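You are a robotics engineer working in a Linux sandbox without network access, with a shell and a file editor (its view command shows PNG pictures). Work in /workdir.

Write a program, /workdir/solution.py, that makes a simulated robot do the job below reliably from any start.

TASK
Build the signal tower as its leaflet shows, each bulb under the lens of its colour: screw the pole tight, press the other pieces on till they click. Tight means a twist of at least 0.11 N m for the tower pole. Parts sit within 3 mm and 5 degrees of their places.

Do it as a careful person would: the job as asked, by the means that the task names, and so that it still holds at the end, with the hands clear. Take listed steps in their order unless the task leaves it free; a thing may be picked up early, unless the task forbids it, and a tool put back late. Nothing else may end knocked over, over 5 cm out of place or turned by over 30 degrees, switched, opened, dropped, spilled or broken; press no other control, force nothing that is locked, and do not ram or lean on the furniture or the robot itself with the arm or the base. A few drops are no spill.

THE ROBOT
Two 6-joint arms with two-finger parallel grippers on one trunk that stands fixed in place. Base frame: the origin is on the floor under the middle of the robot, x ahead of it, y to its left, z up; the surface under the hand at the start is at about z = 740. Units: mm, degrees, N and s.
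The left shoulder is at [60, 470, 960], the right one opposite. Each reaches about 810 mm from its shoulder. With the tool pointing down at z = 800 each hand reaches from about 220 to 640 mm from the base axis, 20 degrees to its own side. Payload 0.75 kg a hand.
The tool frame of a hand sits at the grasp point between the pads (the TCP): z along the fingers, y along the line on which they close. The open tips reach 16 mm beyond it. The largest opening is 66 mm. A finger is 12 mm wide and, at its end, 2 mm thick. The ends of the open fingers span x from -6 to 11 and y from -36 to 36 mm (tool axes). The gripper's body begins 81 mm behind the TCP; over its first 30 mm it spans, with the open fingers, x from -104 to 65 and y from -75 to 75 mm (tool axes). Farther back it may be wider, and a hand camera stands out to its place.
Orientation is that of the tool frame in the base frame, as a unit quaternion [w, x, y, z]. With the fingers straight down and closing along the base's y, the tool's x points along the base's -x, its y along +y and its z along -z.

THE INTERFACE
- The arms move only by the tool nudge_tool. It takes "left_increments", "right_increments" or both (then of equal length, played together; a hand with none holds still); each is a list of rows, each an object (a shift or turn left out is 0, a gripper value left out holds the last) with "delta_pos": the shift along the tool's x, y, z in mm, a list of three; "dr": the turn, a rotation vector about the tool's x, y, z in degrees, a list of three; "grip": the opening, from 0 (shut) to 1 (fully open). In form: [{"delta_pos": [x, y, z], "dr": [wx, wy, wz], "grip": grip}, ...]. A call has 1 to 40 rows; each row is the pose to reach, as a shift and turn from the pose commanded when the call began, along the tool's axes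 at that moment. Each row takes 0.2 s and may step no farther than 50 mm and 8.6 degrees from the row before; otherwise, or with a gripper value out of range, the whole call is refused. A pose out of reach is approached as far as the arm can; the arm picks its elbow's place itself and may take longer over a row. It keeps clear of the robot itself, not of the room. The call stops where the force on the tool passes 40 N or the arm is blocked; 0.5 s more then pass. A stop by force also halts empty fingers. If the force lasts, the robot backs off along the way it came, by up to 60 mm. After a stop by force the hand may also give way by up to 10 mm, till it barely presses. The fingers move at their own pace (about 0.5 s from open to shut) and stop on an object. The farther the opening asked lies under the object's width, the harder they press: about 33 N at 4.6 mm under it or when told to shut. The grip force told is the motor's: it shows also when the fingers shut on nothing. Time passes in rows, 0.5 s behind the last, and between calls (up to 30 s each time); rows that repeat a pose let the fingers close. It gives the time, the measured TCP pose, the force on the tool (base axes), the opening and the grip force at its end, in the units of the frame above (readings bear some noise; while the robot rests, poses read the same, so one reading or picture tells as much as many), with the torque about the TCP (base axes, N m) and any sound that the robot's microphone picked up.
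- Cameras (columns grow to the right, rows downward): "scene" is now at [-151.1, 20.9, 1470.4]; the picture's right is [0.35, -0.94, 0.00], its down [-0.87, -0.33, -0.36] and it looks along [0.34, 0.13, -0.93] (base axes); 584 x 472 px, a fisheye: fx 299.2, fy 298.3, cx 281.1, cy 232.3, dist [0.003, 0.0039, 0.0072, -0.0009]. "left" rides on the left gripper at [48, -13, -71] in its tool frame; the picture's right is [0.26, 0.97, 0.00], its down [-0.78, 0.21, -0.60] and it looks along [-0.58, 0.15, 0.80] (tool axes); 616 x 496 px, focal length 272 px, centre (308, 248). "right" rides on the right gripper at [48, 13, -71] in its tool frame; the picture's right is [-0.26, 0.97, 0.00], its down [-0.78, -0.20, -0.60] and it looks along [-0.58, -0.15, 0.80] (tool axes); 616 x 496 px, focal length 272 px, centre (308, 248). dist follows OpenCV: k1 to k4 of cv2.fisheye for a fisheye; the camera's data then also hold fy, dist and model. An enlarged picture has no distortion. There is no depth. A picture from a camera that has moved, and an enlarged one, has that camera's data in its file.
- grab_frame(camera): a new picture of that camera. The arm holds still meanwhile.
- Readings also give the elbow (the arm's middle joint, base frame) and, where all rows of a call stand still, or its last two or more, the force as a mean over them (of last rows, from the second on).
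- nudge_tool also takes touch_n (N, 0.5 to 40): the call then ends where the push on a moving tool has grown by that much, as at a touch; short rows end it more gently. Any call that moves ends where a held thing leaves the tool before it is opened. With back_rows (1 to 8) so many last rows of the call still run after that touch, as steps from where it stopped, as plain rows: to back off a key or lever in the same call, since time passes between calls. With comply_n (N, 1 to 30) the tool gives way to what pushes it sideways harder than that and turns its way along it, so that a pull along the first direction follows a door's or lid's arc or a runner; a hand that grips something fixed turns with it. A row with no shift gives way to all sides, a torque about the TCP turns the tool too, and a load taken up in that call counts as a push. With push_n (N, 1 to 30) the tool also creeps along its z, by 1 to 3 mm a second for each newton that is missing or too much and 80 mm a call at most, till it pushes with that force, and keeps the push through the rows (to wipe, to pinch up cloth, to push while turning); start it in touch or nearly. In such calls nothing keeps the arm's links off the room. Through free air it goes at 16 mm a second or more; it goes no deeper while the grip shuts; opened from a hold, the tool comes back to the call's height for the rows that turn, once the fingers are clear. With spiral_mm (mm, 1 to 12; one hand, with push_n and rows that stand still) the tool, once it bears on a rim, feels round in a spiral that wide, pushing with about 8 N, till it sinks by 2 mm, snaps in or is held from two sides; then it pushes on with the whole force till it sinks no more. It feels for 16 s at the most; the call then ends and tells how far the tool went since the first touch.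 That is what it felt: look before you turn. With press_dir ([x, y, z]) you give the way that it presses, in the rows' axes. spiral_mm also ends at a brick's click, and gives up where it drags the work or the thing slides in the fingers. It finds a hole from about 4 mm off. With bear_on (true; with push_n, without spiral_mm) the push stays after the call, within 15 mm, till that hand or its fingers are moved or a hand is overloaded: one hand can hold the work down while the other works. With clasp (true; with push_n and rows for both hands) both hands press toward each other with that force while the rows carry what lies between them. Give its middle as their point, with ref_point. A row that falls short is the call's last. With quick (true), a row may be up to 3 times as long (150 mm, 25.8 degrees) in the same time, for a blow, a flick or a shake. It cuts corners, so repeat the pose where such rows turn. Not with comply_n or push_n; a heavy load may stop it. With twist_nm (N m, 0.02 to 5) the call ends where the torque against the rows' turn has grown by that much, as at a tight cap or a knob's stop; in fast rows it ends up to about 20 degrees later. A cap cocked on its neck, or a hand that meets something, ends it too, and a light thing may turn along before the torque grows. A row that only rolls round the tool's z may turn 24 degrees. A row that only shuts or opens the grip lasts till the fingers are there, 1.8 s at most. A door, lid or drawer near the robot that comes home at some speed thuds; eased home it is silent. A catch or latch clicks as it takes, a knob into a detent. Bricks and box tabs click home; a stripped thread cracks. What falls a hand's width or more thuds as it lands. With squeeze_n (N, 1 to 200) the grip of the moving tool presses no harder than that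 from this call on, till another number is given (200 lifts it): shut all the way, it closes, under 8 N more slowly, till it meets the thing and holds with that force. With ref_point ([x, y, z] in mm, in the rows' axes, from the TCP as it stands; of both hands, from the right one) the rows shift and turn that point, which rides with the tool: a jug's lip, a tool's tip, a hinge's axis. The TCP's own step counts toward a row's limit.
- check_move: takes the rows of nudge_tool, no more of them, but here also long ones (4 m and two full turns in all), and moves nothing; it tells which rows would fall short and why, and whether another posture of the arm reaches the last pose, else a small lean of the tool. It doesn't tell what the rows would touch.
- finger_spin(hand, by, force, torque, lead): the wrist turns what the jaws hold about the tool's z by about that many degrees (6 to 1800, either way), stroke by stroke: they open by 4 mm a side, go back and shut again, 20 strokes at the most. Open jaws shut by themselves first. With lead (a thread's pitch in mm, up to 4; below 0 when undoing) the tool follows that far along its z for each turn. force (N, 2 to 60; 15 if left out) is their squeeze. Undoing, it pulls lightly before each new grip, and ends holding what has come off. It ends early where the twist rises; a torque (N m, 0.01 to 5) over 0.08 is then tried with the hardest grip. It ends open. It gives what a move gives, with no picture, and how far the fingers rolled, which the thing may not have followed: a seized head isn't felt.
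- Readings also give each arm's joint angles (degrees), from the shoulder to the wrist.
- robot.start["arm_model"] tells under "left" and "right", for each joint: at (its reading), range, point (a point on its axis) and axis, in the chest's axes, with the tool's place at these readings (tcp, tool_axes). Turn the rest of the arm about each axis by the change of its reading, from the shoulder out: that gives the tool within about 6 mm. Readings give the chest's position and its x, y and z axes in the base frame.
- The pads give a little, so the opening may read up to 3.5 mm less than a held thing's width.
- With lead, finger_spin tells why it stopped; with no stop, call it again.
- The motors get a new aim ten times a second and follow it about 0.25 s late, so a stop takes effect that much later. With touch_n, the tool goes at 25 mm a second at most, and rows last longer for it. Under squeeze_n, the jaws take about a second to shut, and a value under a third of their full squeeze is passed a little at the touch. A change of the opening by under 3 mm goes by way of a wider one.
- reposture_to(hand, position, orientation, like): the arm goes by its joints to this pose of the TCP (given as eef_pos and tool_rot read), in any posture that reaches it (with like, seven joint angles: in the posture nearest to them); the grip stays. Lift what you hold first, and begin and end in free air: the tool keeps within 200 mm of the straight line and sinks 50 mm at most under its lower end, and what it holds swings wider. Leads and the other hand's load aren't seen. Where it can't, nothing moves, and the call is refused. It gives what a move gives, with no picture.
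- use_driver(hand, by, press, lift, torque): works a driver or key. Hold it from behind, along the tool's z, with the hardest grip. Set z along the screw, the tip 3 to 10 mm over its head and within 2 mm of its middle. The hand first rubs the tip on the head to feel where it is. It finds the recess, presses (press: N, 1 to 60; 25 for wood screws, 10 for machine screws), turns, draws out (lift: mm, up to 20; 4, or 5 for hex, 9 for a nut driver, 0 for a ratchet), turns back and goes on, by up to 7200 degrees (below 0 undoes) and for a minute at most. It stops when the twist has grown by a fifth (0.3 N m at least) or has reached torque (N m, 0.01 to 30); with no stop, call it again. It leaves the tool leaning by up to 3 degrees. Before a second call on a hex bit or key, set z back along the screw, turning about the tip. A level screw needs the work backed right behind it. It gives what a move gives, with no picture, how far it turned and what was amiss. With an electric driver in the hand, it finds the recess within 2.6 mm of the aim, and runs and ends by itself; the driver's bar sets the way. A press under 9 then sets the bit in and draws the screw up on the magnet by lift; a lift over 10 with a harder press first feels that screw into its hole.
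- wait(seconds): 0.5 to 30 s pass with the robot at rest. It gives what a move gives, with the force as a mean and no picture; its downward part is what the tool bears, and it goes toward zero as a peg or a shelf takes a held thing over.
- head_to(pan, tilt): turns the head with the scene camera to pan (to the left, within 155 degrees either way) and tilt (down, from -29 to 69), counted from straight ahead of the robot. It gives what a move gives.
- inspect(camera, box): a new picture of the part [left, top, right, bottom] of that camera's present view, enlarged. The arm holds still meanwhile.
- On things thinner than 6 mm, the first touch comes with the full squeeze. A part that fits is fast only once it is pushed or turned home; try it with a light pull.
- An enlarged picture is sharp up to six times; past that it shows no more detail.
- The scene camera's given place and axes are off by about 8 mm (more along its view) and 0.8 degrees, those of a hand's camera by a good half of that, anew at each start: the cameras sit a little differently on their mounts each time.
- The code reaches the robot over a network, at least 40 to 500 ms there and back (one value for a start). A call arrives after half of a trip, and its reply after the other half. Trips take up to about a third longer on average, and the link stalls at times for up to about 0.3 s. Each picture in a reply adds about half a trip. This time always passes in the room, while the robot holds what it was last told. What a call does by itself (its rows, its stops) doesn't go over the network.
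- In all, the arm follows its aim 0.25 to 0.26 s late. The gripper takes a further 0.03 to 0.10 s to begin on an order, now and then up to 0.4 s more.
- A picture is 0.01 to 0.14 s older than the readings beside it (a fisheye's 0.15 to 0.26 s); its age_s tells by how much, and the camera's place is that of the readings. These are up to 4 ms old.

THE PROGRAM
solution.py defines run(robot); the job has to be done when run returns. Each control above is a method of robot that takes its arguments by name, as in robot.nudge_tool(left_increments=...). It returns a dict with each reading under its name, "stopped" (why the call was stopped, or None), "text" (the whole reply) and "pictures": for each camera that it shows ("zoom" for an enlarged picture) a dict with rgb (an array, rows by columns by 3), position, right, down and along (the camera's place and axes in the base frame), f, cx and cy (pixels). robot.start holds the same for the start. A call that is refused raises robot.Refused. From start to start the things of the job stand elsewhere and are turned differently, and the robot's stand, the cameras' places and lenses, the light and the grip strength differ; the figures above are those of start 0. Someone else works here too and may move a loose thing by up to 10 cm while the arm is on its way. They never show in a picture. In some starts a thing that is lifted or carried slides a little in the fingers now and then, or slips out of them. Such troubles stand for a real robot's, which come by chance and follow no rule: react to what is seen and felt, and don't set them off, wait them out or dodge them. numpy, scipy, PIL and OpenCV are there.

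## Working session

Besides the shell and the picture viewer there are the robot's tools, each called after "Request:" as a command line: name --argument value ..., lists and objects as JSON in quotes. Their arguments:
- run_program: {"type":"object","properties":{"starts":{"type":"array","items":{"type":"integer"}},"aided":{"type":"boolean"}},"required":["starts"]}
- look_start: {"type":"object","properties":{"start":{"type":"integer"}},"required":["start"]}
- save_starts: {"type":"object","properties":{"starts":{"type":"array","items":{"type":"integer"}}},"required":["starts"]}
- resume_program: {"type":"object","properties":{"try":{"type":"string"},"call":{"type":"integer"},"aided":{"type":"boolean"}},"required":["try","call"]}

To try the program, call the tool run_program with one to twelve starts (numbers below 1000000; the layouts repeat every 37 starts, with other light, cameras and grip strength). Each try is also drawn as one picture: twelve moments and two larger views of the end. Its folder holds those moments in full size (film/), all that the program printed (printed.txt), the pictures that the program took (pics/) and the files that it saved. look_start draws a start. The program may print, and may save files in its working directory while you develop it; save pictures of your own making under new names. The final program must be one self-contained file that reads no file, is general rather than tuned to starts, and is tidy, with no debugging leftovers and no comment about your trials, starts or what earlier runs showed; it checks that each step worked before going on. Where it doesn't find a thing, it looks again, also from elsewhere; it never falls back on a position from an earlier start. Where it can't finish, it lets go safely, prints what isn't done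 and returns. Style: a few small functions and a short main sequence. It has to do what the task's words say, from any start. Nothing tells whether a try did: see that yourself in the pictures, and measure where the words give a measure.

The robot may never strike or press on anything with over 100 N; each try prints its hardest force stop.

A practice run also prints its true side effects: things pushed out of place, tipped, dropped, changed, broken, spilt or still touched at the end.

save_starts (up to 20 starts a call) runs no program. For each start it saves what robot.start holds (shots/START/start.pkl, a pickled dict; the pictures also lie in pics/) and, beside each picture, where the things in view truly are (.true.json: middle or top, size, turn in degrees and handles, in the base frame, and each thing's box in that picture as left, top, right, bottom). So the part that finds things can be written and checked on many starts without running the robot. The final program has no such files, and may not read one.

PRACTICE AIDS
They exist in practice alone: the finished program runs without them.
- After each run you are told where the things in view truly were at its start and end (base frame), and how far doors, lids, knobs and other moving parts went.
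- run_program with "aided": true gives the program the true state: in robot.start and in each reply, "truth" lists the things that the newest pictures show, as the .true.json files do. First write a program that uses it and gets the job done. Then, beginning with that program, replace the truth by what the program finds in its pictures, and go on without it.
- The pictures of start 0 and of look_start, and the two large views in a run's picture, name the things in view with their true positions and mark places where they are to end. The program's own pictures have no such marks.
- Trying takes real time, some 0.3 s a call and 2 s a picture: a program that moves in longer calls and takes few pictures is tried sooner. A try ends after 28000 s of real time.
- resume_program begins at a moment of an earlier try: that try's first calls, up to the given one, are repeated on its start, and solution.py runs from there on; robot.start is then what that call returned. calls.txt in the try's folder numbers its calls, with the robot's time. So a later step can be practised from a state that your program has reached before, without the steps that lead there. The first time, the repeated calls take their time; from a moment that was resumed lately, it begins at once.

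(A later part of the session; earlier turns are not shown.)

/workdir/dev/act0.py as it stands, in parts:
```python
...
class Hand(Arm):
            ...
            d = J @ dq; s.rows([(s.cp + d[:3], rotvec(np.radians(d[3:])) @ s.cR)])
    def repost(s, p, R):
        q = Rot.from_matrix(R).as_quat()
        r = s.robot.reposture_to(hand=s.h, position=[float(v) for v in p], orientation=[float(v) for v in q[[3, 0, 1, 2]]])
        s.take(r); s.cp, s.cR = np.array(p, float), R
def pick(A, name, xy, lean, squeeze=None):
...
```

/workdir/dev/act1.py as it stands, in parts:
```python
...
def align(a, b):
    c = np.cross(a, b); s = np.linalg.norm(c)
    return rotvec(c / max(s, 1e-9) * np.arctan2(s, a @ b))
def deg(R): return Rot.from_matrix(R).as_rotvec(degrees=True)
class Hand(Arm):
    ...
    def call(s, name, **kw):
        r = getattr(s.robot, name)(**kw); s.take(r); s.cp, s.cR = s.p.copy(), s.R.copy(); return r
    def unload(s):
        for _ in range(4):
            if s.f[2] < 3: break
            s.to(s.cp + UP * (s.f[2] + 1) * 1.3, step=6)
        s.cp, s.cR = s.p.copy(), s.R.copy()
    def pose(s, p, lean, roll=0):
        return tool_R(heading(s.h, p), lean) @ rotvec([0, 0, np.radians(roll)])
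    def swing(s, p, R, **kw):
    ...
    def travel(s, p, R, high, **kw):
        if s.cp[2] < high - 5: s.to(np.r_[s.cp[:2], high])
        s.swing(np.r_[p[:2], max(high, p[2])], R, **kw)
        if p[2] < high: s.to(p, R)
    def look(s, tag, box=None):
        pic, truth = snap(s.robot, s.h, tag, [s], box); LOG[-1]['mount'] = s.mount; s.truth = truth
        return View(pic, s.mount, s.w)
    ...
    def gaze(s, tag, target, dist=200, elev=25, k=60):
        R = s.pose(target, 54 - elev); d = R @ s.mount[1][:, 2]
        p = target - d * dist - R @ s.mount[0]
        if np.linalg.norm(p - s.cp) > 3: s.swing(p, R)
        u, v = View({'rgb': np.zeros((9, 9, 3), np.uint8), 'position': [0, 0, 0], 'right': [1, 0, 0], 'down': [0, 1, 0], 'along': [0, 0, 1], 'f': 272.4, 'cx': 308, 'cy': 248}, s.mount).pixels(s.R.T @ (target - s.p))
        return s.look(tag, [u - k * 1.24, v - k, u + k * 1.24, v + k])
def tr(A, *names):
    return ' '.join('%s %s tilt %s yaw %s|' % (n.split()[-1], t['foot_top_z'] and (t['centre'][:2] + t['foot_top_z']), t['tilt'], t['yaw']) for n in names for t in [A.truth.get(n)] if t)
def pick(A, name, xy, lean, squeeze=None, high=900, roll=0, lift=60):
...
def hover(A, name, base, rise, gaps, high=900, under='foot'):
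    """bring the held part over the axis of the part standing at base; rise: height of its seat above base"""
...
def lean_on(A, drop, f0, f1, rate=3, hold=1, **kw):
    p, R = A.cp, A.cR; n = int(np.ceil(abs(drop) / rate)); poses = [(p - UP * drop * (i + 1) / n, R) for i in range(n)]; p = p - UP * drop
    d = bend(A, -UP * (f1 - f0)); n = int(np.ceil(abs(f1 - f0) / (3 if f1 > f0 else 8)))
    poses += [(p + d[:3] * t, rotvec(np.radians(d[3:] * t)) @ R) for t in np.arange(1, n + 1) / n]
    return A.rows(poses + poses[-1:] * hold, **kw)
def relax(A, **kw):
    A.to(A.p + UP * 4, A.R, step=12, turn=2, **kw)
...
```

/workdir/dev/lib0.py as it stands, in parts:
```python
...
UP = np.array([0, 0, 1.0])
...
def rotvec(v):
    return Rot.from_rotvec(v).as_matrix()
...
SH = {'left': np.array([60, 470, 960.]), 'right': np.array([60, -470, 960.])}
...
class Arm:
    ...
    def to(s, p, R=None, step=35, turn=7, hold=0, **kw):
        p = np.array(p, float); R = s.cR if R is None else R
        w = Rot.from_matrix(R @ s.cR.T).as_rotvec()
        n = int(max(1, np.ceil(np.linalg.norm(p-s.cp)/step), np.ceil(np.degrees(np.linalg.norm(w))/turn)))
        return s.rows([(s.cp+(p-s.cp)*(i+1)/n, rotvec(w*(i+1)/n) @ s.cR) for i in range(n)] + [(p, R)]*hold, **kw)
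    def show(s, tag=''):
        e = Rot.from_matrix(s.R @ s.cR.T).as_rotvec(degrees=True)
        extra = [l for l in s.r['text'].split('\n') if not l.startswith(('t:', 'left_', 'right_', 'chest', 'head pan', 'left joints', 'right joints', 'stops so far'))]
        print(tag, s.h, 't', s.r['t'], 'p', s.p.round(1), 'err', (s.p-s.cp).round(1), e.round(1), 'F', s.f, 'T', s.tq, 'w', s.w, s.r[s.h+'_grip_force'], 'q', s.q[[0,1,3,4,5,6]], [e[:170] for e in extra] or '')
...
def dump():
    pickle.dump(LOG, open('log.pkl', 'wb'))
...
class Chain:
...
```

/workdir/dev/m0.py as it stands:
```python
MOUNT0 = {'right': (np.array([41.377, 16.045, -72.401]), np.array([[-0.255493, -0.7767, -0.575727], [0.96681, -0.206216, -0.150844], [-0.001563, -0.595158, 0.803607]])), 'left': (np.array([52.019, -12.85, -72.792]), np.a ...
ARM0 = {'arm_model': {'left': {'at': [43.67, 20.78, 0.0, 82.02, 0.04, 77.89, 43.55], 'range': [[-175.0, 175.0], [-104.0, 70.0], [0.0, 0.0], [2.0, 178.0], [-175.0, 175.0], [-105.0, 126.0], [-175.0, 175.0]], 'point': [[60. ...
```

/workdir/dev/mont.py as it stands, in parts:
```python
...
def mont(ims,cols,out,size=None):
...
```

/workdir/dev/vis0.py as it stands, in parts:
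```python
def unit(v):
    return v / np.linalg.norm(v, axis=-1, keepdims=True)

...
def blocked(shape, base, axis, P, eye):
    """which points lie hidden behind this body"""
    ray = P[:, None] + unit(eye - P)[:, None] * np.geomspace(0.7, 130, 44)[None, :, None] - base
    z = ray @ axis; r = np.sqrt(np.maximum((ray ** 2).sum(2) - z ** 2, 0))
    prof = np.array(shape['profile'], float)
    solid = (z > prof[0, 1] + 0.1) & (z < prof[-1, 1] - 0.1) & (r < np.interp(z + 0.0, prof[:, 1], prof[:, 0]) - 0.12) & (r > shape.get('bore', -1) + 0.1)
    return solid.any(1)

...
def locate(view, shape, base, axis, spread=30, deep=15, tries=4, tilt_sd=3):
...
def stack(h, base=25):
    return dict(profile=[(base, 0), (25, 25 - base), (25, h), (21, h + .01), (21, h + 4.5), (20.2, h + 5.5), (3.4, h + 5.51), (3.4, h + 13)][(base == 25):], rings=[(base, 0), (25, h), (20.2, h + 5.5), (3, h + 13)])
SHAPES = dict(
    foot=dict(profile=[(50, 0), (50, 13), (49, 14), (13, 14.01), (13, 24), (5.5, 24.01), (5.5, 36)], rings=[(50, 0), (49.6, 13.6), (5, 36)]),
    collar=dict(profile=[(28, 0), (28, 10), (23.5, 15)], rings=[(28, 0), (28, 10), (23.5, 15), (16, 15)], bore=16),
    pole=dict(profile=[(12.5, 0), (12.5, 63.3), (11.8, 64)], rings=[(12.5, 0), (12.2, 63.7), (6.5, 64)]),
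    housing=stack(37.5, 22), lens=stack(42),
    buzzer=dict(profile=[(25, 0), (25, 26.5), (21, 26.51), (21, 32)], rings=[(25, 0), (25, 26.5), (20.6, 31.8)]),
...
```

Request:
resume_program --try "014_start0" --call 86 --aided true

```text
start 0: the program ran to its end; ended at 232 s after 65 calls; force stops 0; side effects: tower pole is still touched; picture: runs/015_start0/film.png
truly, at the start (base frame, mm): foot collar middle [464.0, -174.0, 747.0], turned -175.0 degrees; tower pole middle [478.0, -255.0, 772.0], turned 47.0 degrees; terminal housing middle [476.0, 74.0, 765.0], turned -47.0 degrees; green bulb middle [308.0, -198.0, 754.0], turned -117.0 degrees; green lens middle [299.0, 83.0, 767.0], turned -170.0 degrees; amber bulb middle [359.0, 260.0, 754.0], turned -138.0 degrees; amber lens middle [279.0, -32.0, 767.0], turned 15.0 degrees; red bulb middle [381.0, 139.0, 754.0], turned -112.0 degrees; red lens middle [289.0, -313.0, 767.0], turned 15.0 degrees; tower buzzer middle [433.0, -333.0, 756.0], turned 148.0 degrees; top cover middle [296.0, 224.0, 748.0], turned -97.0 degrees; tower foot middle [430.0, -75.0, 758.0], turned -90.0 degrees; clamp plate middle [680.0, 355.0, 744.0], turned 0.0 degrees; signal tower leaflet middle [690.0, -135.0, 873.0], turned -91.0 degrees
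truly, at the end (base frame, mm): foot collar middle [385.0, -15.0, 767.0], turned -155.0 degrees; tower pole middle [386.0, -14.0, 802.0], turned 79.0 degrees; terminal housing middle [476.0, 74.0, 765.0], turned -47.0 degrees; green bulb middle [308.0, -198.0, 754.0], turned -117.0 degrees; green lens middle [299.0, 83.0, 767.0], turned -170.0 degrees; amber bulb middle [359.0, 260.0, 754.0], turned -138.0 degrees; amber lens middle [279.0, -32.0, 767.0], turned 15.0 degrees; red bulb middle [381.0, 139.0, 754.0], turned -112.0 degrees; red lens middle [289.0, -313.0, 767.0], turned 15.0 degrees; tower buzzer middle [433.0, -333.0, 756.0], turned 148.0 degrees; top cover middle [296.0, 224.0, 748.0], turned -97.0 degrees; tower foot middle [386.0, -15.0, 764.0], turned -76.0 degrees; signal tower leaflet middle [690.0, -135.0, 873.0], turned -91.0 degrees
7    4.1   80.1 -135. ] 
turned right t 173.8 p [387.3 -13.3 821.6] err [0. 0. 0.] [0. 0. 0.] F [1.4 4.2 0.8] T [ 0.33 -0.31  0.  ] w 22.2 33.3 q [52.8 54.1 48.7  4.6 79.7 85.9] ['stopped in row 17 (right hand): the torque grew by the amount asked; the commanded pose is now the measured one']
 pole [392.0, -12.0, 764.0, 828.0] tilt 0 yaw 76.0| collar [391.0, -13.0, 754.0, 769.0] tilt 0 yaw -158.0| foot [392.0, -12.0, 740.0, 776.0] tilt 0 yaw -79.0|
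shut right t 181.5 p [392.4 -17.4 822.4] err [ 0.6 -4.3 -8.9] [-0.9  0.6  0.6] F [-6.7 -8.3 -0.2] T [ 0.25 -0.14 -0.04] w 23.6 33.2 q [  52.3   54.    48.8    4.1   79.8 -135.8] 
turned right t 185.6 p [392.7 -18.  820.4] err [0. 0. 0.] [0. 0. 0.] F [3.2 5.2 1.9] T [-0.13  0.04 -0.17] w 23.4 33.2 q [  52.3   53.9   49.4    3.8   79.1 -127.3] ['stopped in row 6 (right hand): the torque grew by the amount asked; the commanded pose is now the measured one']
 pole [392.0, -13.0, 764.0, 828.0] tilt 0 yaw 76.0| collar [391.0, -13.0, 754.0, 769.0] tilt 0 yaw -158.0| foot [392.0, -13.0, 740.0, 776.0] tilt 0 yaw -79.0|
turned right t 190.5 p [390.6 -16.9 819.4] err [0. 0. 0.] [0. 0. 0.] F [5.1 7.5 2.9] T [ 0.   -0.04 -0.18] w 23.5 32.8 q [  52.5   53.9   49.6    3.9   79.  -124.4] ['stopped in row 4 (right hand): the torque grew by the amount asked; the commanded pose is now the measured one']
 pole [390.0, -12.0, 764.0, 828.0] tilt 0 yaw 78.0| collar [389.0, -12.0, 754.0, 769.0] tilt 0 yaw -156.0| foot [390.0, -12.0, 740.0, 776.0] tilt 0 yaw -78.0|
turned right t 204.1 p [389.5 -16.6 812.6] err [ 5.8  8.5 22.8] [ 2.6 -2.   2. ] F [-1.4 -1.7  9.3] T [-0.09 -0.12  0.29] w 23.4 32.9 q [ 52.6  54.6  49.5   3.9  78.7 -66.8] 
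 pole [389.0, -13.0, 764.0, 828.0] tilt 0 yaw 77.0| collar [389.0, -13.0, 754.0, 769.0] tilt 0 yaw -157.0| foot [389.0, -13.0, 740.0, 776.0] tilt 0 yaw -78.0|
turned right t 217.7 p [388.2 -19.5 808. ] err [ 4.3  5.5 17.9] [ 1.9 -1.4  2. ] F [11.3 12.5 12.5] T [-0.26  0.2   0.33] w 23.5 32.8 q [52.5 54.8 50.2  4.  78.6 -9.1] 
 pole [387.0, -15.0, 764.0, 828.0] tilt 0 yaw 79.0| collar [386.0, -15.0, 754.0, 769.0] tilt 0 yaw -155.0| foot [387.0, -15.0, 740.0, 776.0] tilt 0 yaw -76.0|
turned right t 229.7 p [386.6 -21.4 804.6] err [ 2.9  3.7 14. ] [ 1.4 -0.6  2. ] F [ 3.4  3.6 10.6] T [-0.01  0.17  0.3 ] w 23.6 32.6 q [52.5 55.2 50.   4.2 79.1 48.6] 
 pole [384.0, -16.0, 764.0, 828.0] tilt 0 yaw 78.0| collar [383.0, -16.0, 754.0, 769.0] tilt 0 yaw -156.0| foot [384.0, -16.0, 740.0, 776.0] tilt 0 yaw -78.0|
```

```bash
cd /workdir; cut -c1-290 runs/015_start0/printed.txt | head -20
```

```text
turned right t 103.0 p [392.9 -12.1 823.9] err [ 5.   6.8 14.4] [ 1.8 -1.3  0.7] F [ 9.3 11.7 12.1] T [-0.2   0.21  0.11] w 23.4 33.4 q [ 52.5  54.   48.4   4.3  79.  134.3] 
 pole [392.0, -7.0, 770.0, 834.0] tilt 0 yaw -66.0| collar [392.0, -9.0, 754.0, 769.0] tilt 0 yaw -162.0| foot [392.0, -7.0, 740.0, 776.0] tilt 0 yaw -83.0|
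shut right t 112.0 p [393.  -13.9 825.3] err [ 1.2 -0.8 -6. ] [-0.3  0.3  0.1] F [-4.1 -4.8 -0.1] T [ 0.06 -0.13  0.02] w 23.9 32.9 q [  52.4   54.1   48.2    4.3   79.7 -135.1] 
turned right t 118.1 p [392.1 -13.2 823.3] err [ 4.2  5.7 13.8] [ 1.5 -1.   0.7] F [-6.3 -7.5  7.3] T [-0.08 -0.06  0.05] w 23.3 33.0 q [ 52.5  54.1  48.5   4.3  79.3 134.2] 
 pole [391.0, -8.0, 769.0, 833.0] tilt 0 yaw 23.0| collar [391.0, -11.0, 754.0, 769.0] tilt 0 yaw -162.0| foot [391.0, -8.0, 740.0, 776.0] tilt 0 yaw -83.0|
shut right t 126.2 p [393.4 -13.8 824.9] err [ 1.6 -0.7 -6.4] [-0.4  0.2 -0.1] F [-4.1 -4.3  0.6] T [ 0.03 -0.08  0.  ] w 23.4 33.3 q [  52.4   54.2   48.     4.1   79.7 -134.9] 
turned right t 132.3 p [392.  -12.3 822.9] err [ 4.1  6.6 13.4] [ 1.6 -1.   0.9] F [ -8.4 -11.    6.5] T [ 0.34 -0.17  0.02] w 23.4 33.6 q [ 52.6  54.3  48.1   4.3  79.4 134.2] 
 pole [391.0, -8.0, 768.0, 832.0] tilt 0 yaw 112.0| collar [391.0, -11.0, 754.0, 769.0] tilt 0 yaw -162.0| foot [391.0, -8.0, 740.0, 776.0] tilt 0 yaw -83.0|
shut right t 140.1 p [394.1 -14.3 825.4] err [ 2.3 -1.2 -5.9] [-0.5  0.3 -0. ] F [ 1.3  0.4 -0.2] T [ 0.09 -0.01 -0.04] w 23.2 33.1 q [  52.3   54.3   47.7    4.1   80.1 -135. ] 
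turned right t 146.2 p [391.2 -13.2 822.4] err [ 3.3  5.6 12.9] [ 1.5 -0.9  0.7] F [1.8 3.8 8. ] T [-0.2   0.36  0.08] w 23.5 33.1 q [ 52.6  54.2  48.4   4.3  79.3 134.4] 
 pole [391.0, -10.0, 766.0, 830.0] tilt 0 yaw -159.0| collar [390.0, -12.0, 754.0, 769.0] tilt 0 yaw -161.0| foot [391.0, -10.0, 740.0, 776.0] tilt 0 yaw -82.0|
shut right t 154.1 p [393.9 -14.9 824.7] err [ 2.1 -1.8 -6.6] [-0.8  0.3 -0.1] F [ 4.2  4.8 -0.8] T [ 0.07 -0.01  0.03] w 23.2 32.8 q [  52.3   54.3   47.7    4.    80.1 -134.9] 
turned right t 160.3 p [391.8 -14.4 821.6] err [ 3.9  4.4 12.1] [ 1.  -1.   0.8] F [ 2.8  3.4 10.3] T [-0.21  0.34  0.06] w 23.5 33.2 q [ 52.5  54.4  48.2   4.1  79.7 134.3] 
 pole [391.0, -11.0, 765.0, 829.0] tilt 0 yaw -69.0| collar [390.0, -11.0, 754.0, 769.0] tilt 0 yaw -161.0| foot [391.0, -11.0, 740.0, 776.0] tilt 0 yaw -82.0|
shut right t 168.1 p [393.9 -15.  825. ] err [ 2.1 -1.9 -6.3] [-0.8  0.3 -0.1] F [ -7.8 -10.1  -0.1] T [ 0.39 -0.21  0.  ] w 23.2 32.4 q [  52.3   54.3   47.7    4.1   80.1 -135. ] 
turned right t 173.8 p [387.3 -13.3 821.6] err [0. 0. 0.] [0. 0. 0.] F [1.4 4.2 0.8] T [ 0.33 -0.31  0.  ] w 22.2 33.3 q [52.8 54.1 48.7  4.6 79.7 85.9] ['stopped in row 17 (right hand): the torque grew by the amount asked; the commanded pose is now the measured one']
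 pole [392.0, -12.0, 764.0, 828.0] tilt 0 yaw 76.0| collar [391.0, -13.0, 754.0, 769.0] tilt 0 yaw -158.0| foot [392.0, -12.0, 740.0, 776.0] tilt 0 yaw -79.0|
shut right t 181.5 p [392.4 -17.4 822.4] err [ 0.6 -4.3 -8.9] [-0.9  0.6  0.6] F [-6.7 -8.3 -0.2] T [ 0.25 -0.14 -0.04] w 23.6 33.2 q [  52.3   54.    48.8    4.1   79.8 -135.8] 
turned right t 185.6 p [392.7 -18.  820.4] err [0. 0. 0.] [0. 0. 0.] F [3.2 5.2 1.9] T [-0.13  0.04 -0.17] w 23.4 33.2 q [  52.3   53.9   49.4    3.8   79.1 -127.3] ['stopped in row 6 (right hand): the torque grew by the amount asked; the commanded pose is now the measured one']
 pole [392.0, -13.0, 764.0, 828.0] tilt 0 yaw 76.0| collar [391.0, -13.0, 754.0, 769.0] tilt 0 yaw -158.0| foot [392.0, -13.0, 740.0, 776.0] tilt 0 yaw -79.0|
```

```bash
cd /workdir; grep -E " (18[0-9]|19[0-9])\.[0-9] s" runs/015_start0/calls.txt | tr '\n' ';'
cat >> dev/act1.py <<'E'
def pile(*items):
    prof, rings = [], []
    for k, (kind, z) in enumerate(items):
        top = items[k + 1][1] if k + 1 < len(items) and items[k + 1][0] != 'bulb' else 1e9
        S = SHAPES[kind]; r0 = S['profile'][0][0]
        part = [(r, h + z) for r, h in S['profile'] if h + z < top - 0.01 or top > 1e8]
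        if top < 1e8: part.append((np.interp(top - z - 0.02, *np.array(S['profile']).T[::-1]), top - 0.01))
        prof = [q for q in prof if q[1] < z] + part
        rings += [(r, h + z) for r, h in S['rings'] if h + z < top - 0.5]
    return dict(profile=prof, rings=rings)
def park(A):
    p = np.array([300, 330 * A.sgn, 1060]); A.travel(p, A.pose(p, 10), max(A.cp[2], 1000), grip=1)
E
cat > dev/e7.py <<'E'
def run(robot):
    L, R = Hand(robot, 'left'), Hand(robot, 'right')
    for A in (L, R): A.mount = MOUNT0[A.h]; A.chain = Chain(type('X', (), {'start': ARM0}), A.h)
    T = {'terminal housing': np.array([476, 74, 765.]), 'green bulb': np.array([308, -198, 754.]), 'green lens': np.array([299, 83, 767.])}
    try:
        R.to(R.cp, grip=1, hold=2); R.to(R.cp + UP * 100); park(R); park(L)
        site = np.array([390, -12, 740.])
        def side(B, tag, z, *names):
            B.gaze(tag, site + UP * z, 240, 15, 55); print(tag, tr(B, *names, 'tower foot'))
        def sight(A, shape, z, lean):
            A.travel(site + UP * (z + 45), A.pose(site, lean), 740 + z + 60, grip=1)
            b, a, sc, sd = locate(A.look('sight'), SHAPES[shape], A.R.T @ (site - A.p), A.R.T @ UP, 15, 10)
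            E = align(A.R @ a, UP); seen = A.p + E @ A.R @ b; print('sight', sc.round(2), sd.round(1), seen.round(1), deg(E).round(1), tr(A, 'tower foot')); return seen
        def put(A, B, name, lean, top, depth, under):
            seen = sight(A, under, top, lean)
            pick(A, name, T[name], lean, high=740 + top + 60)
            hover(A, name, seen, top, [35, 14, 4], under=under, high=740 + top + 80)
            side(B, 'over', top, name); A.show('over')
            lean_on(A, 4 + depth, 0, 3); A.show('p3'); side(B, 'p3', top, name)
            for f0, f1 in ((3, 8), (8, 14), (14, 20), (20, 26)):
                r = lean_on(A, 0, f0, f1); A.show(f'p{f1}'); side(B, f'p{f1}', top, name)
                if 'click' in r['text']: print(r['text'], [k for k in r]); break
            relax(A); A.to(A.cp, grip=1, hold=2); A.show('open'); A.to(A.cp + UP * 90); side(B, 'done', top, name); park(A); park(B)
        SHAPES['t1'] = pile(('foot', 0), ('pole', 24))
        put(L, R, 'terminal housing', 10, 88, 5, 't1')
    finally:
        dump()
E
cat dev/lib0.py dev/vis0.py dev/act1.py dev/m0.py dev/e7.py > solution.py; python3 -c "exec(open('solution.py').read()); print(pile(('foot', 0), ('pole', 24)))"
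```

```text
131 181.5 s nudge_tool;132 183.3 s nudge_tool;133 185.6 s nudge_tool;134 185.8 s inspect;135 187.2 s nudge_tool;136 189.0 s nudge_tool;137 190.5 s nudge_tool;138 190.6 s inspect;139 192.0 s nudge_tool;140 193.8 s nudge_tool;{'profile': [(50, 0), (50, 13), (49, 14), (13, 14.01), (np.float64(13.0), 23.99), (12.5, 24), (12.5, 87.3), (11.8, 88)], 'rings': [(50, 0), (49.6, 13.6), (12.5, 24), (12.2, 87.7), (6.5, 88)]}
```

Request:
resume_program --try "015_start0" --call 139 --aided true

```text
start 0: the program ran to its end; ended at 257 s after 54 calls; force stops 0; side effects: none; picture: runs/016_start0/film.png
truly, at the start (base frame, mm): foot collar middle [464.0, -174.0, 747.0], turned -175.0 degrees; tower pole middle [478.0, -255.0, 772.0], turned 47.0 degrees; terminal housing middle [476.0, 74.0, 765.0], turned -47.0 degrees; green bulb middle [308.0, -198.0, 754.0], turned -117.0 degrees; green lens middle [299.0, 83.0, 767.0], turned -170.0 degrees; amber bulb middle [359.0, 260.0, 754.0], turned -138.0 degrees; amber lens middle [279.0, -32.0, 767.0], turned 15.0 degrees; red bulb middle [381.0, 139.0, 754.0], turned -112.0 degrees; red lens middle [289.0, -313.0, 767.0], turned 15.0 degrees; tower buzzer middle [433.0, -333.0, 756.0], turned 148.0 degrees; top cover middle [296.0, 224.0, 748.0], turned -97.0 degrees; tower foot middle [430.0, -75.0, 758.0], turned -90.0 degrees; clamp plate middle [680.0, 355.0, 744.0], turned 0.0 degrees; signal tower leaflet middle [690.0, -135.0, 873.0], turned -91.0 degrees
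truly, at the end (base frame, mm): foot collar middle [391.0, -13.0, 761.0], turned -159.0 degrees; tower pole middle [391.0, -14.0, 796.0], turned 76.0 degrees; terminal housing middle [391.0, -14.0, 840.0], turned -60.0 degrees; green bulb middle [308.0, -198.0, 754.0], turned -117.0 degrees; green lens middle [299.0, 83.0, 767.0], turned -170.0 degrees; amber bulb middle [359.0, 260.0, 754.0], turned -138.0 degrees; amber lens middle [279.0, -32.0, 767.0], turned 15.0 degrees; red bulb middle [381.0, 139.0, 754.0], turned -112.0 degrees; red lens middle [289.0, -313.0, 767.0], turned 15.0 degrees; tower buzzer middle [433.0, -333.0, 756.0], turned 148.0 degrees; top cover middle [296.0, 224.0, 748.0], turned -97.0 degrees; tower foot middle [391.0, -14.0, 758.0], turned -80.0 degrees; hose coupling middle [530.0, 465.0, 752.0], turned -90.0 degrees; signal tower leaflet middle [690.0, -135.0, 873.0], turned -91.0 degrees
 -0.6  3.8] [-0.1  0.1 -0.2] F [-1.6 -0.4  1.2] T [-0.18 -0.05 -0.17] w 65.8 0.1 q [ 57.8   7.2 132.8 -62.2   2.7  65.1] ["right hand out of reach, approached as far as the arm can: row 1 (row 1: the arm can't take that pose from this posture; short by 4.0 mm and 0.0 degrees)"]
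p8 housing [395.0, -17.0, 826.0, 880.0] tilt 3 yaw -60.0| foot [391.0, -14.0, 740.0, 776.0] tilt 0 yaw -80.0|
p14 left t 240.9 p [394.8 -17.  851.9] err [  6.9 -10.2  27. ] [-3.3 -1.9  0.2] F [ 1.3 -0.4 15.9] T [-0.38  0.04 -0.02] w 49.1 33.4 q [55.8 49.  53.1 -0.9 68.7 -0.4] 
p14 housing [395.0, -17.0, 826.0, 880.0] tilt 3 yaw -60.0| foot [391.0, -14.0, 740.0, 776.0] tilt 0 yaw -80.0|
p20 left t 243.2 p [394.4 -16.6 851.9] err [  9.2 -13.7  37.9] [-4.5 -2.7  0.2] F [-1.3  3.4 18. ] T [-0.29 -0.12  0.01] w 49.1 33.2 q [55.8 49.  53.1 -0.9 68.9 -0.3] 
p20 housing [395.0, -17.0, 825.0, 880.0] tilt 4 yaw -59.0| foot [391.0, -14.0, 740.0, 776.0] tilt 0 yaw -80.0|
p26 left t 244.7 p [391.3 -13.1 837.3] err [  8.8 -14.   34.1] [-4.2 -2.6  0.3] F [-1.  -0.1 16.9] T [-0.41 -0.4   0.15] w 49.1 32.9 q [55.8 50.3 53.3 -0.9 69.1 -0.2] ['heard: snap']
p26 housing [391.0, -14.0, 814.0, 865.0] tilt 0 yaw -60.0| foot [391.0, -14.0, 740.0, 776.0] tilt 0 yaw -80.0|
open left t 248.8 p [391.1 -13.3 837.3] err [-0.2 -0.2 -4. ] [ 0.3  0.2 -0.3] F [ 2.4 -3.4  1. ] T [ 0.26  0.16 -0.01] w 65.9 0.0 q [55.9 50.6 52.7 -0.8 69.7 -0.4] 
done housing [391.0, -14.0, 814.0, 865.0] tilt 0 yaw -60.0| foot [391.0, -14.0, 740.0, 776.0] tilt 0 yaw -80.0|
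RESYNC left t 251.3 p [389.9 -12.  994. ] err [-1.4  1.1 -6. ] [-0.   0.2 -0. ] F [-7.2 10.4 -1.6] T [-0.16 -0.11  0.03] w 65.9 0.0 q [ 55.9  53.6  16.6  -0.8 102.6  -0.5] ['left hand out of reach, approached as far as the arm can: row 2 (row 2: the arm is stretched; short by 8.0 mm and 0.0 degrees)']
RESYNC right t 256.0 p [ 282.1 -123.   858.8] err [  -3.3   -0.2 -141.2] [-0.5  0.5  0.3] F [ 1.4  0.7 -1.1] T [0.11 0.08 0.14] w 65.8 0.0 q [ 58.6   7.9 133.3 -75.1   2.6  78.3] ["right hand out of reach, approached as far as the arm can: row 1 (row 1: the arm can't take that pose from this posture; short by 30.0 mm and 0.0 degrees)"]
RESYNC right t 257.1 p [ 281.8 -125.2  857.1] err [ -18.2  204.8 -202.9] [ 18.8 -20.6  24. ] F [ 3.6  5.9 -3.4] T [0.08 0.02 0.05] w 65.8 0.0 q [ 58.4   7.9 133.3 -64.8   2.6  67.7] ["right hand out of reach, approached as far as the arm can: row 1 (row 1: the arm can't take that pose from this posture; short by 25.0 mm and 3.0 degrees)"]
```

```bash
cd /workdir; cut -c1-290 runs/016_start0/printed.txt | head -12; python3 - <<'E'
import pickle,cv2,sys
sys.path.insert(0,'dev'); from mont import mont
L=pickle.load(open('runs/016_start0/log.pkl','rb'))
ims=[]
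for e in L:
    if 'pic' in e and 'pick' not in e['tag']:
        im=(255*(e['pic']['rgb'][::-1,::-1,::-1]/255.)**.6).astype('uint8').copy(); cv2.putText(im,e['tag'],(4,24),0,.8,(0,255,255),2); ims.append(im)
mont(ims,4,'pics/a.png',480)
E
```

```text
RESYNC right t 196.3 p [390.7 -20.4 989.4] err [ -1.9  -1.5 -10.6] [ 1.7 -1.   0. ] F [-5.6 -8.2 -0.2] T [ 0.2  -0.23 -0.02] w 65.8 0.1 q [  52.3   54.6   15.3    4.   110.8 -120.4] ['right hand out of reach, approached as far as the arm can: row 3 (row 3: the arm is stretched; short by 28
sight 0.67 [0.2 0.1 0.5 0.2 0.3] [390.6 -13.8 739.4] [-1.3  0.5  0. ] foot [391.0, -14.0, 740.0, 776.0] tilt 0 yaw -80.0|
terminal housing 0 score 0.53 E [-0.5  0.4  0. ] base [475.6  75.1 737.7] pad off [ 6.   0.6 28.7]
terminal housing 1 score 0.58 E [-0.9  0.4  0. ] base [475.5  74.  737.7] pad off [1.2 0.5 9.1]
terminal housing 2 score 0.56 E [-0.8  0.7  0. ] base [475.6  74.2 738.2] pad off [ 0.5  1.4 -0.2]
shut left t 219.9 p [475.2  73.1 765.2] err [ 0.6 -5.2  4.3] [-0.7  0.  -0.2] F [-7.   5.5  5.1] T [-0.08 -0.31  0.  ] w 49.1 32.8 q [44.  51.8 65.3 -1.  52.9  0.3] 
held 0.57 [ 0.1 -1.4 -1. ] [ 0.   0.3 -0. ] housing [468.0, 81.0, 769.0, 823.0] tilt 3 yaw -47.0|
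terminal housing hover 0 sc 0.56 0.7 sd [0.22 0.15 0.65 0.23 0.32] E [-1.4  0.4  0. ] base [391.4 -14.1 739.9] off [ 1.8 -1.  39.4] tilt [-0.8 -0.3  0. ] housing [394.0, -15.0, 869.0, 920.0] tilt 0 yaw -59.0| foot [391.0, -14.0, 740.0, 776.0] tilt 0 yaw -80.0|
terminal housing hover 1 sc 0.53 0.66 sd [0.62 0.27 0.66 0.37 0.99] E [-1.5  0.2  0. ] base [392.1 -14.7 739.5] off [-0.8 -0.3 15.4] tilt [-0.3 -0.2  0. ] housing [391.0, -15.0, 844.0, 896.0] tilt 0 yaw -60.0| foot [391.0, -14.0, 740.0, 776.0] tilt 0 yaw -80.0|
terminal housing hover 2 sc 0.53 0.67 sd [0.55 0.43 0.65 0.61 0.91] E [-2.4 -0.5  0. ] base [393.4 -16.3 739.1] off [-0.7  1.8  4. ] tilt [-0.5 -0.2  0. ] housing [393.0, -15.0, 833.0, 885.0] tilt 1 yaw -60.0| foot [391.0, -14.0, 740.0, 776.0] tilt 0 yaw -80.0|
RESYNC right t 234.3 p [ 290.1 -126.   868.5] err [ 4.7 -3.2  7.8] [-0.3 -0.  -0.4] F [-3.1  0.4  3.2] T [-0.27  0.   -0.15] w 65.8 0.1 q [ 57.3   6.5 132.7 -47.4   3.   49.9] ["right hand out of reach, approached as far as the arm can: row 11 (row 11: the arm can't take that pose from thi
over housing [394.0, -15.0, 833.0, 885.0] tilt 1 yaw -60.0| foot [391.0, -14.0, 740.0, 776.0] tilt 0 yaw -80.0|
```

View /workdir/pics/a.png

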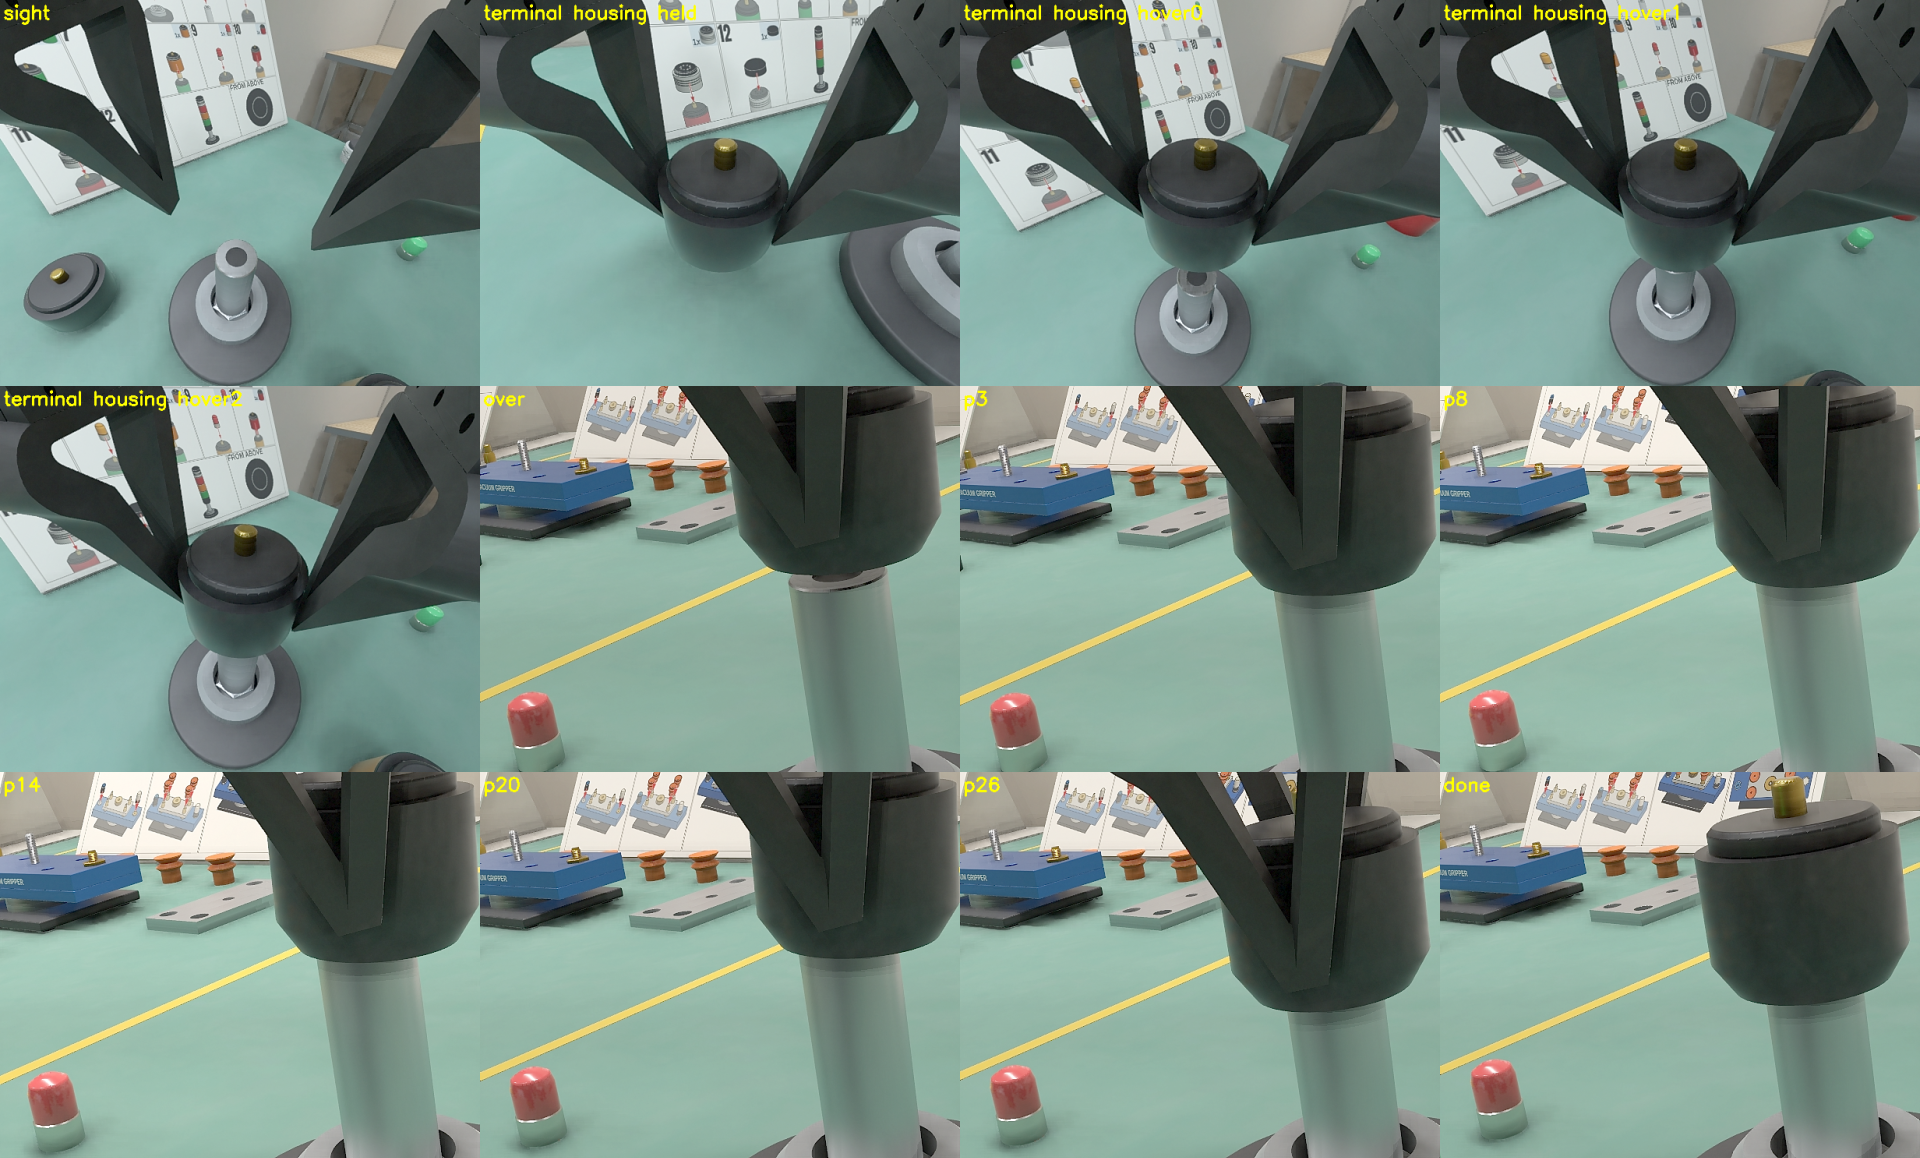

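```bash
cd /workdir; tail -8 runs/016_start0/calls.txt | tr '\n' ';'
python3 - <<'E'
s=open('/workdir/dev/act1.py').read()
s=s.replace("""        if s.cp[2] < high - 5: s.to(np.r_[s.cp[:2], high])
        s.swing(np.r_[p[:2], max(high, p[2])], R, **kw)
        if p[2] < high: s.to(p, R)
""","""        def eased(p, R):
            axis = np.cross(unit((p - SH[s.h]) * [1, 1, 0]), UP)
            while np.linalg.norm(p - 199.7 * R[:, 2] - SH[s.h]) > 588: R = rotvec(np.radians(1) * axis) @ R
            return p, R
        if s.cp[2] < high - 5: s.to(*eased(np.r_[s.cp[:2], high], s.cR))
        s.swing(*eased(np.r_[p[:2], max(high, p[2])], R), **kw)
        if p[2] < high: s.to(p, R)
""")
open('/workdir/dev/act1.py','w').write(s)
s=open('/workdir/dev/vis0.py').read()
s=s.replace("housing=stack(37.5, 22), lens=stack(42),","housing=dict(profile=[(20.5, 0), (25, 8), (25, 37.5), (21, 37.51), (21, 42), (20.2, 43), (3.4, 43.01), (3.4, 51)], rings=[(20.5, 0), (25, 37.5), (20.2, 43), (3, 51)]), lens=stack(42),")
s=s.replace("np.geomspace(0.7, 130, 44)","np.geomspace(0.7, 330, 60)")
open('/workdir/dev/vis0.py','w').write(s)
E
cat > dev/e7.py <<'E'
def run(robot):
    L, R = Hand(robot, 'left'), Hand(robot, 'right')
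    for A in (L, R): A.mount = MOUNT0[A.h]; A.chain = Chain(type('X', (), {'start': ARM0}), A.h)
    T = {k: np.array(v) for k, v in {'green bulb': [308, -198], 'green lens': [299, 83], 'amber bulb': [359, 260], 'amber lens': [279, -32], 'red bulb': [381, 139], 'red lens': [289, -313], 'tower buzzer': [433, -333], 'top cover': [296, 224]}.items()}
    try:
        p = np.array([260, -200, 950.]); R.repost(p, R.pose(p, 10)); park(R); park(L)
        site = np.array([391, -14, 740.])
        def side(B, tag, z, *names):
            B.gaze(tag, site + UP * z, 250, 30 if z < 200 else 18, 50); print(tag, tr(B, *names))
        def sight(A, shape, z, lean):
            A.travel(site + UP * (z + 40), A.pose(site, lean), 740 + z + 60, grip=1)
            b, a, sc, sd = locate(A.look('sight'), SHAPES[shape], A.R.T @ (site - A.p), A.R.T @ UP, 15, 10)
            E = align(A.R @ a, UP); seen = A.p + E @ A.R @ b; print('sight', sc.round(2), sd.round(1), seen.round(1), deg(E).round(1), tr(A, 'tower foot')); return seen
        stack_ = [('foot', 0), ('pole', 24), ('housing', 74)]
        def put(A, B, name, lean, seat, depth):
            SHAPES['tower'] = pile(*stack_); top = SHAPES['tower']['profile'][-1][1]
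            seen = sight(A, 'tower', top, lean)
            pick(A, name, T[name], lean, high=740 + top + 60)
            hover(A, name, seen, seat + depth, [top - seat - depth + 20, 12, 3], under='tower', high=740 + top + 70)
            side(B, 'over', seat, name); A.show('over')
            r = lean_on(A, 3 + depth, 0, 3); A.show('p3'); side(B, 'p3', seat, name)
            for f0, f1 in ((3, 7), (7, 12), (12, 18), (18, 26)):
                if 'heard' in r['text']: break
                r = lean_on(A, 0, f0, f1); A.show(f'p{f1}'); side(B, f'p{f1}', seat, name)
            relax(A); A.to(A.cp, grip=1, hold=2); A.show('open'); A.to(A.cp + UP * 50); park(A); side(B, 'done', seat, name, 'foot collar', 'tower foot'); park(B)
            stack_.append((name.split()[-1], seat)); dump()
        put(R, L, 'green bulb', 10, 117, 8)
        put(L, R, 'green lens', 14, 111.5, 5.5)
        put(L, R, 'amber bulb', 12, 159, 8)
        put(R, L, 'amber lens', 15, 153.5, 5.5)
        put(L, R, 'red bulb', 18, 201, 8)
        put(R, L, 'red lens', 8, 195.5, 5.5)
        put(R, L, 'tower buzzer', 15, 237.5, 5.5)
    finally:
        dump()
E
python3 - <<'E'
s=open('/workdir/dev/act1.py').read()
s=s.replace("""    prof, rings = [], []
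    for k, (kind, z) in enumerate(items):""","""    prof, rings = [], []
    items = [it for k, it in enumerate(items) if it[0] != 'bulb' or k == len(items) - 1]
    for k, (kind, z) in enumerate(items):""")
s=s.replace("top = items[k + 1][1] if k + 1 < len(items) and items[k + 1][0] != 'bulb' else 1e9","top = items[k + 1][1] if k + 1 < len(items) else 1e9")
s=s.replace("if h + z < top - 0.5]","if h + z < top - 0.5 or (top < 1e8 and items[k + 1][0] == 'bulb' and r > 10)]")
open('/workdir/dev/act1.py','w').write(s)
E
cat dev/lib0.py dev/vis0.py dev/act1.py dev/m0.py dev/e7.py > solution.py; python3 -c "exec(open('solution.py').read()); print(pile(('foot', 0), ('pole', 24),('housing',74),('bulb',117)))"
```

```text
186 246.6 s nudge_tool;187 248.8 s nudge_tool;188 250.1 s nudge_tool;189 250.2 s inspect;190 251.3 s nudge_tool;191 255.1 s nudge_tool;192 256.0 s nudge_tool;193 257.1 s nudge_tool;{'profile': [(50, 0), (50, 13), (49, 14), (13, 14.01), (np.float64(13.0), 23.99), (12.5, 24), (np.float64(12.5), 73.99), (20.5, 74), (25, 82), (25, 111.5), (21, 111.50999999999999), (21, 116), (np.float64(20.216), 116.99), (9, 117), (9, 127), (8.4, 127.01), (8.4, 140), (7, 143), (3, 145)], 'rings': [(50, 0), (49.6, 13.6), (12.5, 24), (20.5, 74), (25, 111.5), (20.2, 117), (9, 117), (9, 127), (8.2, 140.5)]}
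```

Request:
resume_program --try "016_start0" --call 191 --aided true

```text
start 0: the program crashed; ended at 254 s after 0 calls; force stops 0; side effects: none; picture: runs/017_start0/film.png
truly, at the start (base frame, mm): foot collar middle [464.0, -174.0, 747.0], turned -175.0 degrees; tower pole middle [478.0, -255.0, 772.0], turned 47.0 degrees; terminal housing middle [476.0, 74.0, 765.0], turned -47.0 degrees; green bulb middle [308.0, -198.0, 754.0], turned -117.0 degrees; green lens middle [299.0, 83.0, 767.0], turned -170.0 degrees; amber bulb middle [359.0, 260.0, 754.0], turned -138.0 degrees; amber lens middle [279.0, -32.0, 767.0], turned 15.0 degrees; red bulb middle [381.0, 139.0, 754.0], turned -112.0 degrees; red lens middle [289.0, -313.0, 767.0], turned 15.0 degrees; tower buzzer middle [433.0, -333.0, 756.0], turned 148.0 degrees; top cover middle [296.0, 224.0, 748.0], turned -97.0 degrees; tower foot middle [430.0, -75.0, 758.0], turned -90.0 degrees; clamp plate middle [680.0, 355.0, 744.0], turned 0.0 degrees; signal tower leaflet middle [690.0, -135.0, 873.0], turned -91.0 degrees
truly, at the end (base frame, mm): foot collar middle [391.0, -13.0, 761.0], turned -159.0 degrees; tower pole middle [391.0, -14.0, 796.0], turned 75.0 degrees; terminal housing middle [391.0, -14.0, 840.0], turned -61.0 degrees; green lens middle [299.0, 83.0, 767.0], turned -170.0 degrees; amber bulb middle [359.0, 260.0, 754.0], turned -138.0 degrees; amber lens middle [279.0, -32.0, 767.0], turned 15.0 degrees; red bulb middle [381.0, 139.0, 754.0], turned -112.0 degrees; red lens middle [289.0, -313.0, 767.0], turned 15.0 degrees; tower buzzer middle [433.0, -333.0, 756.0], turned 148.0 degrees; top cover middle [296.0, 224.0, 748.0], turned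 -97.0 degrees; tower foot middle [391.0, -14.0, 758.0], turned -80.0 degrees; hose coupling middle [530.0, 465.0, 752.0], turned -90.0 degrees; signal tower leaflet middle [690.0, -135.0, 873.0], turned -91.0 degrees
Traceback (most recent call last):
  File "solution.py", line 408, in run
    p = np.array([260, -200, 950.]); R.repost(p, R.pose(p, 10)); park(R); park(L)
                                     ^^^^^^^^
AttributeError: 'Hand' object has no attribute 'repost'
```

```bash
cd /workdir; sed -E 's/ T \[[^]]*\]//; s/ q \[[^]]*\]//; s/ sd \[[^]]*\]//; s/ yaw [-0-9.]*//g; s/\.0([],])/\1/g; s/  +/ /g' runs/017_start0/printed.txt | grep -v -E " [01] score|hover 0|^over (left|right)|^open" | cut -c1-210
```

```text
Traceback (most recent call last):
 File "solution.py", line 408, in run
 p = np.array([260, -200, 950.]); R.repost(p, R.pose(p, 10)); park(R); park(L)
 ^^^^^^^^
AttributeError: 'Hand' object has no attribute 'repost'
```

```bash
cd /workdir; python3 - <<'E'
s=open('/workdir/dev/act1.py').read()
s=s.replace("    def unload(s):","""    def repost(s, p, R):
        q = Rot.from_matrix(R).as_quat()
        s.call('reposture_to', hand=s.h, position=[float(v) for v in p], orientation=[float(v) for v in q[[3, 0, 1, 2]]]); s.cp, s.cR = np.array(p, float), R; s.show('repost')
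    def unload(s):""")
open('/workdir/dev/act1.py','w').write(s)
E
cat dev/lib0.py dev/vis0.py dev/act1.py dev/m0.py dev/e7.py > solution.py
```

```text
(no output)
```

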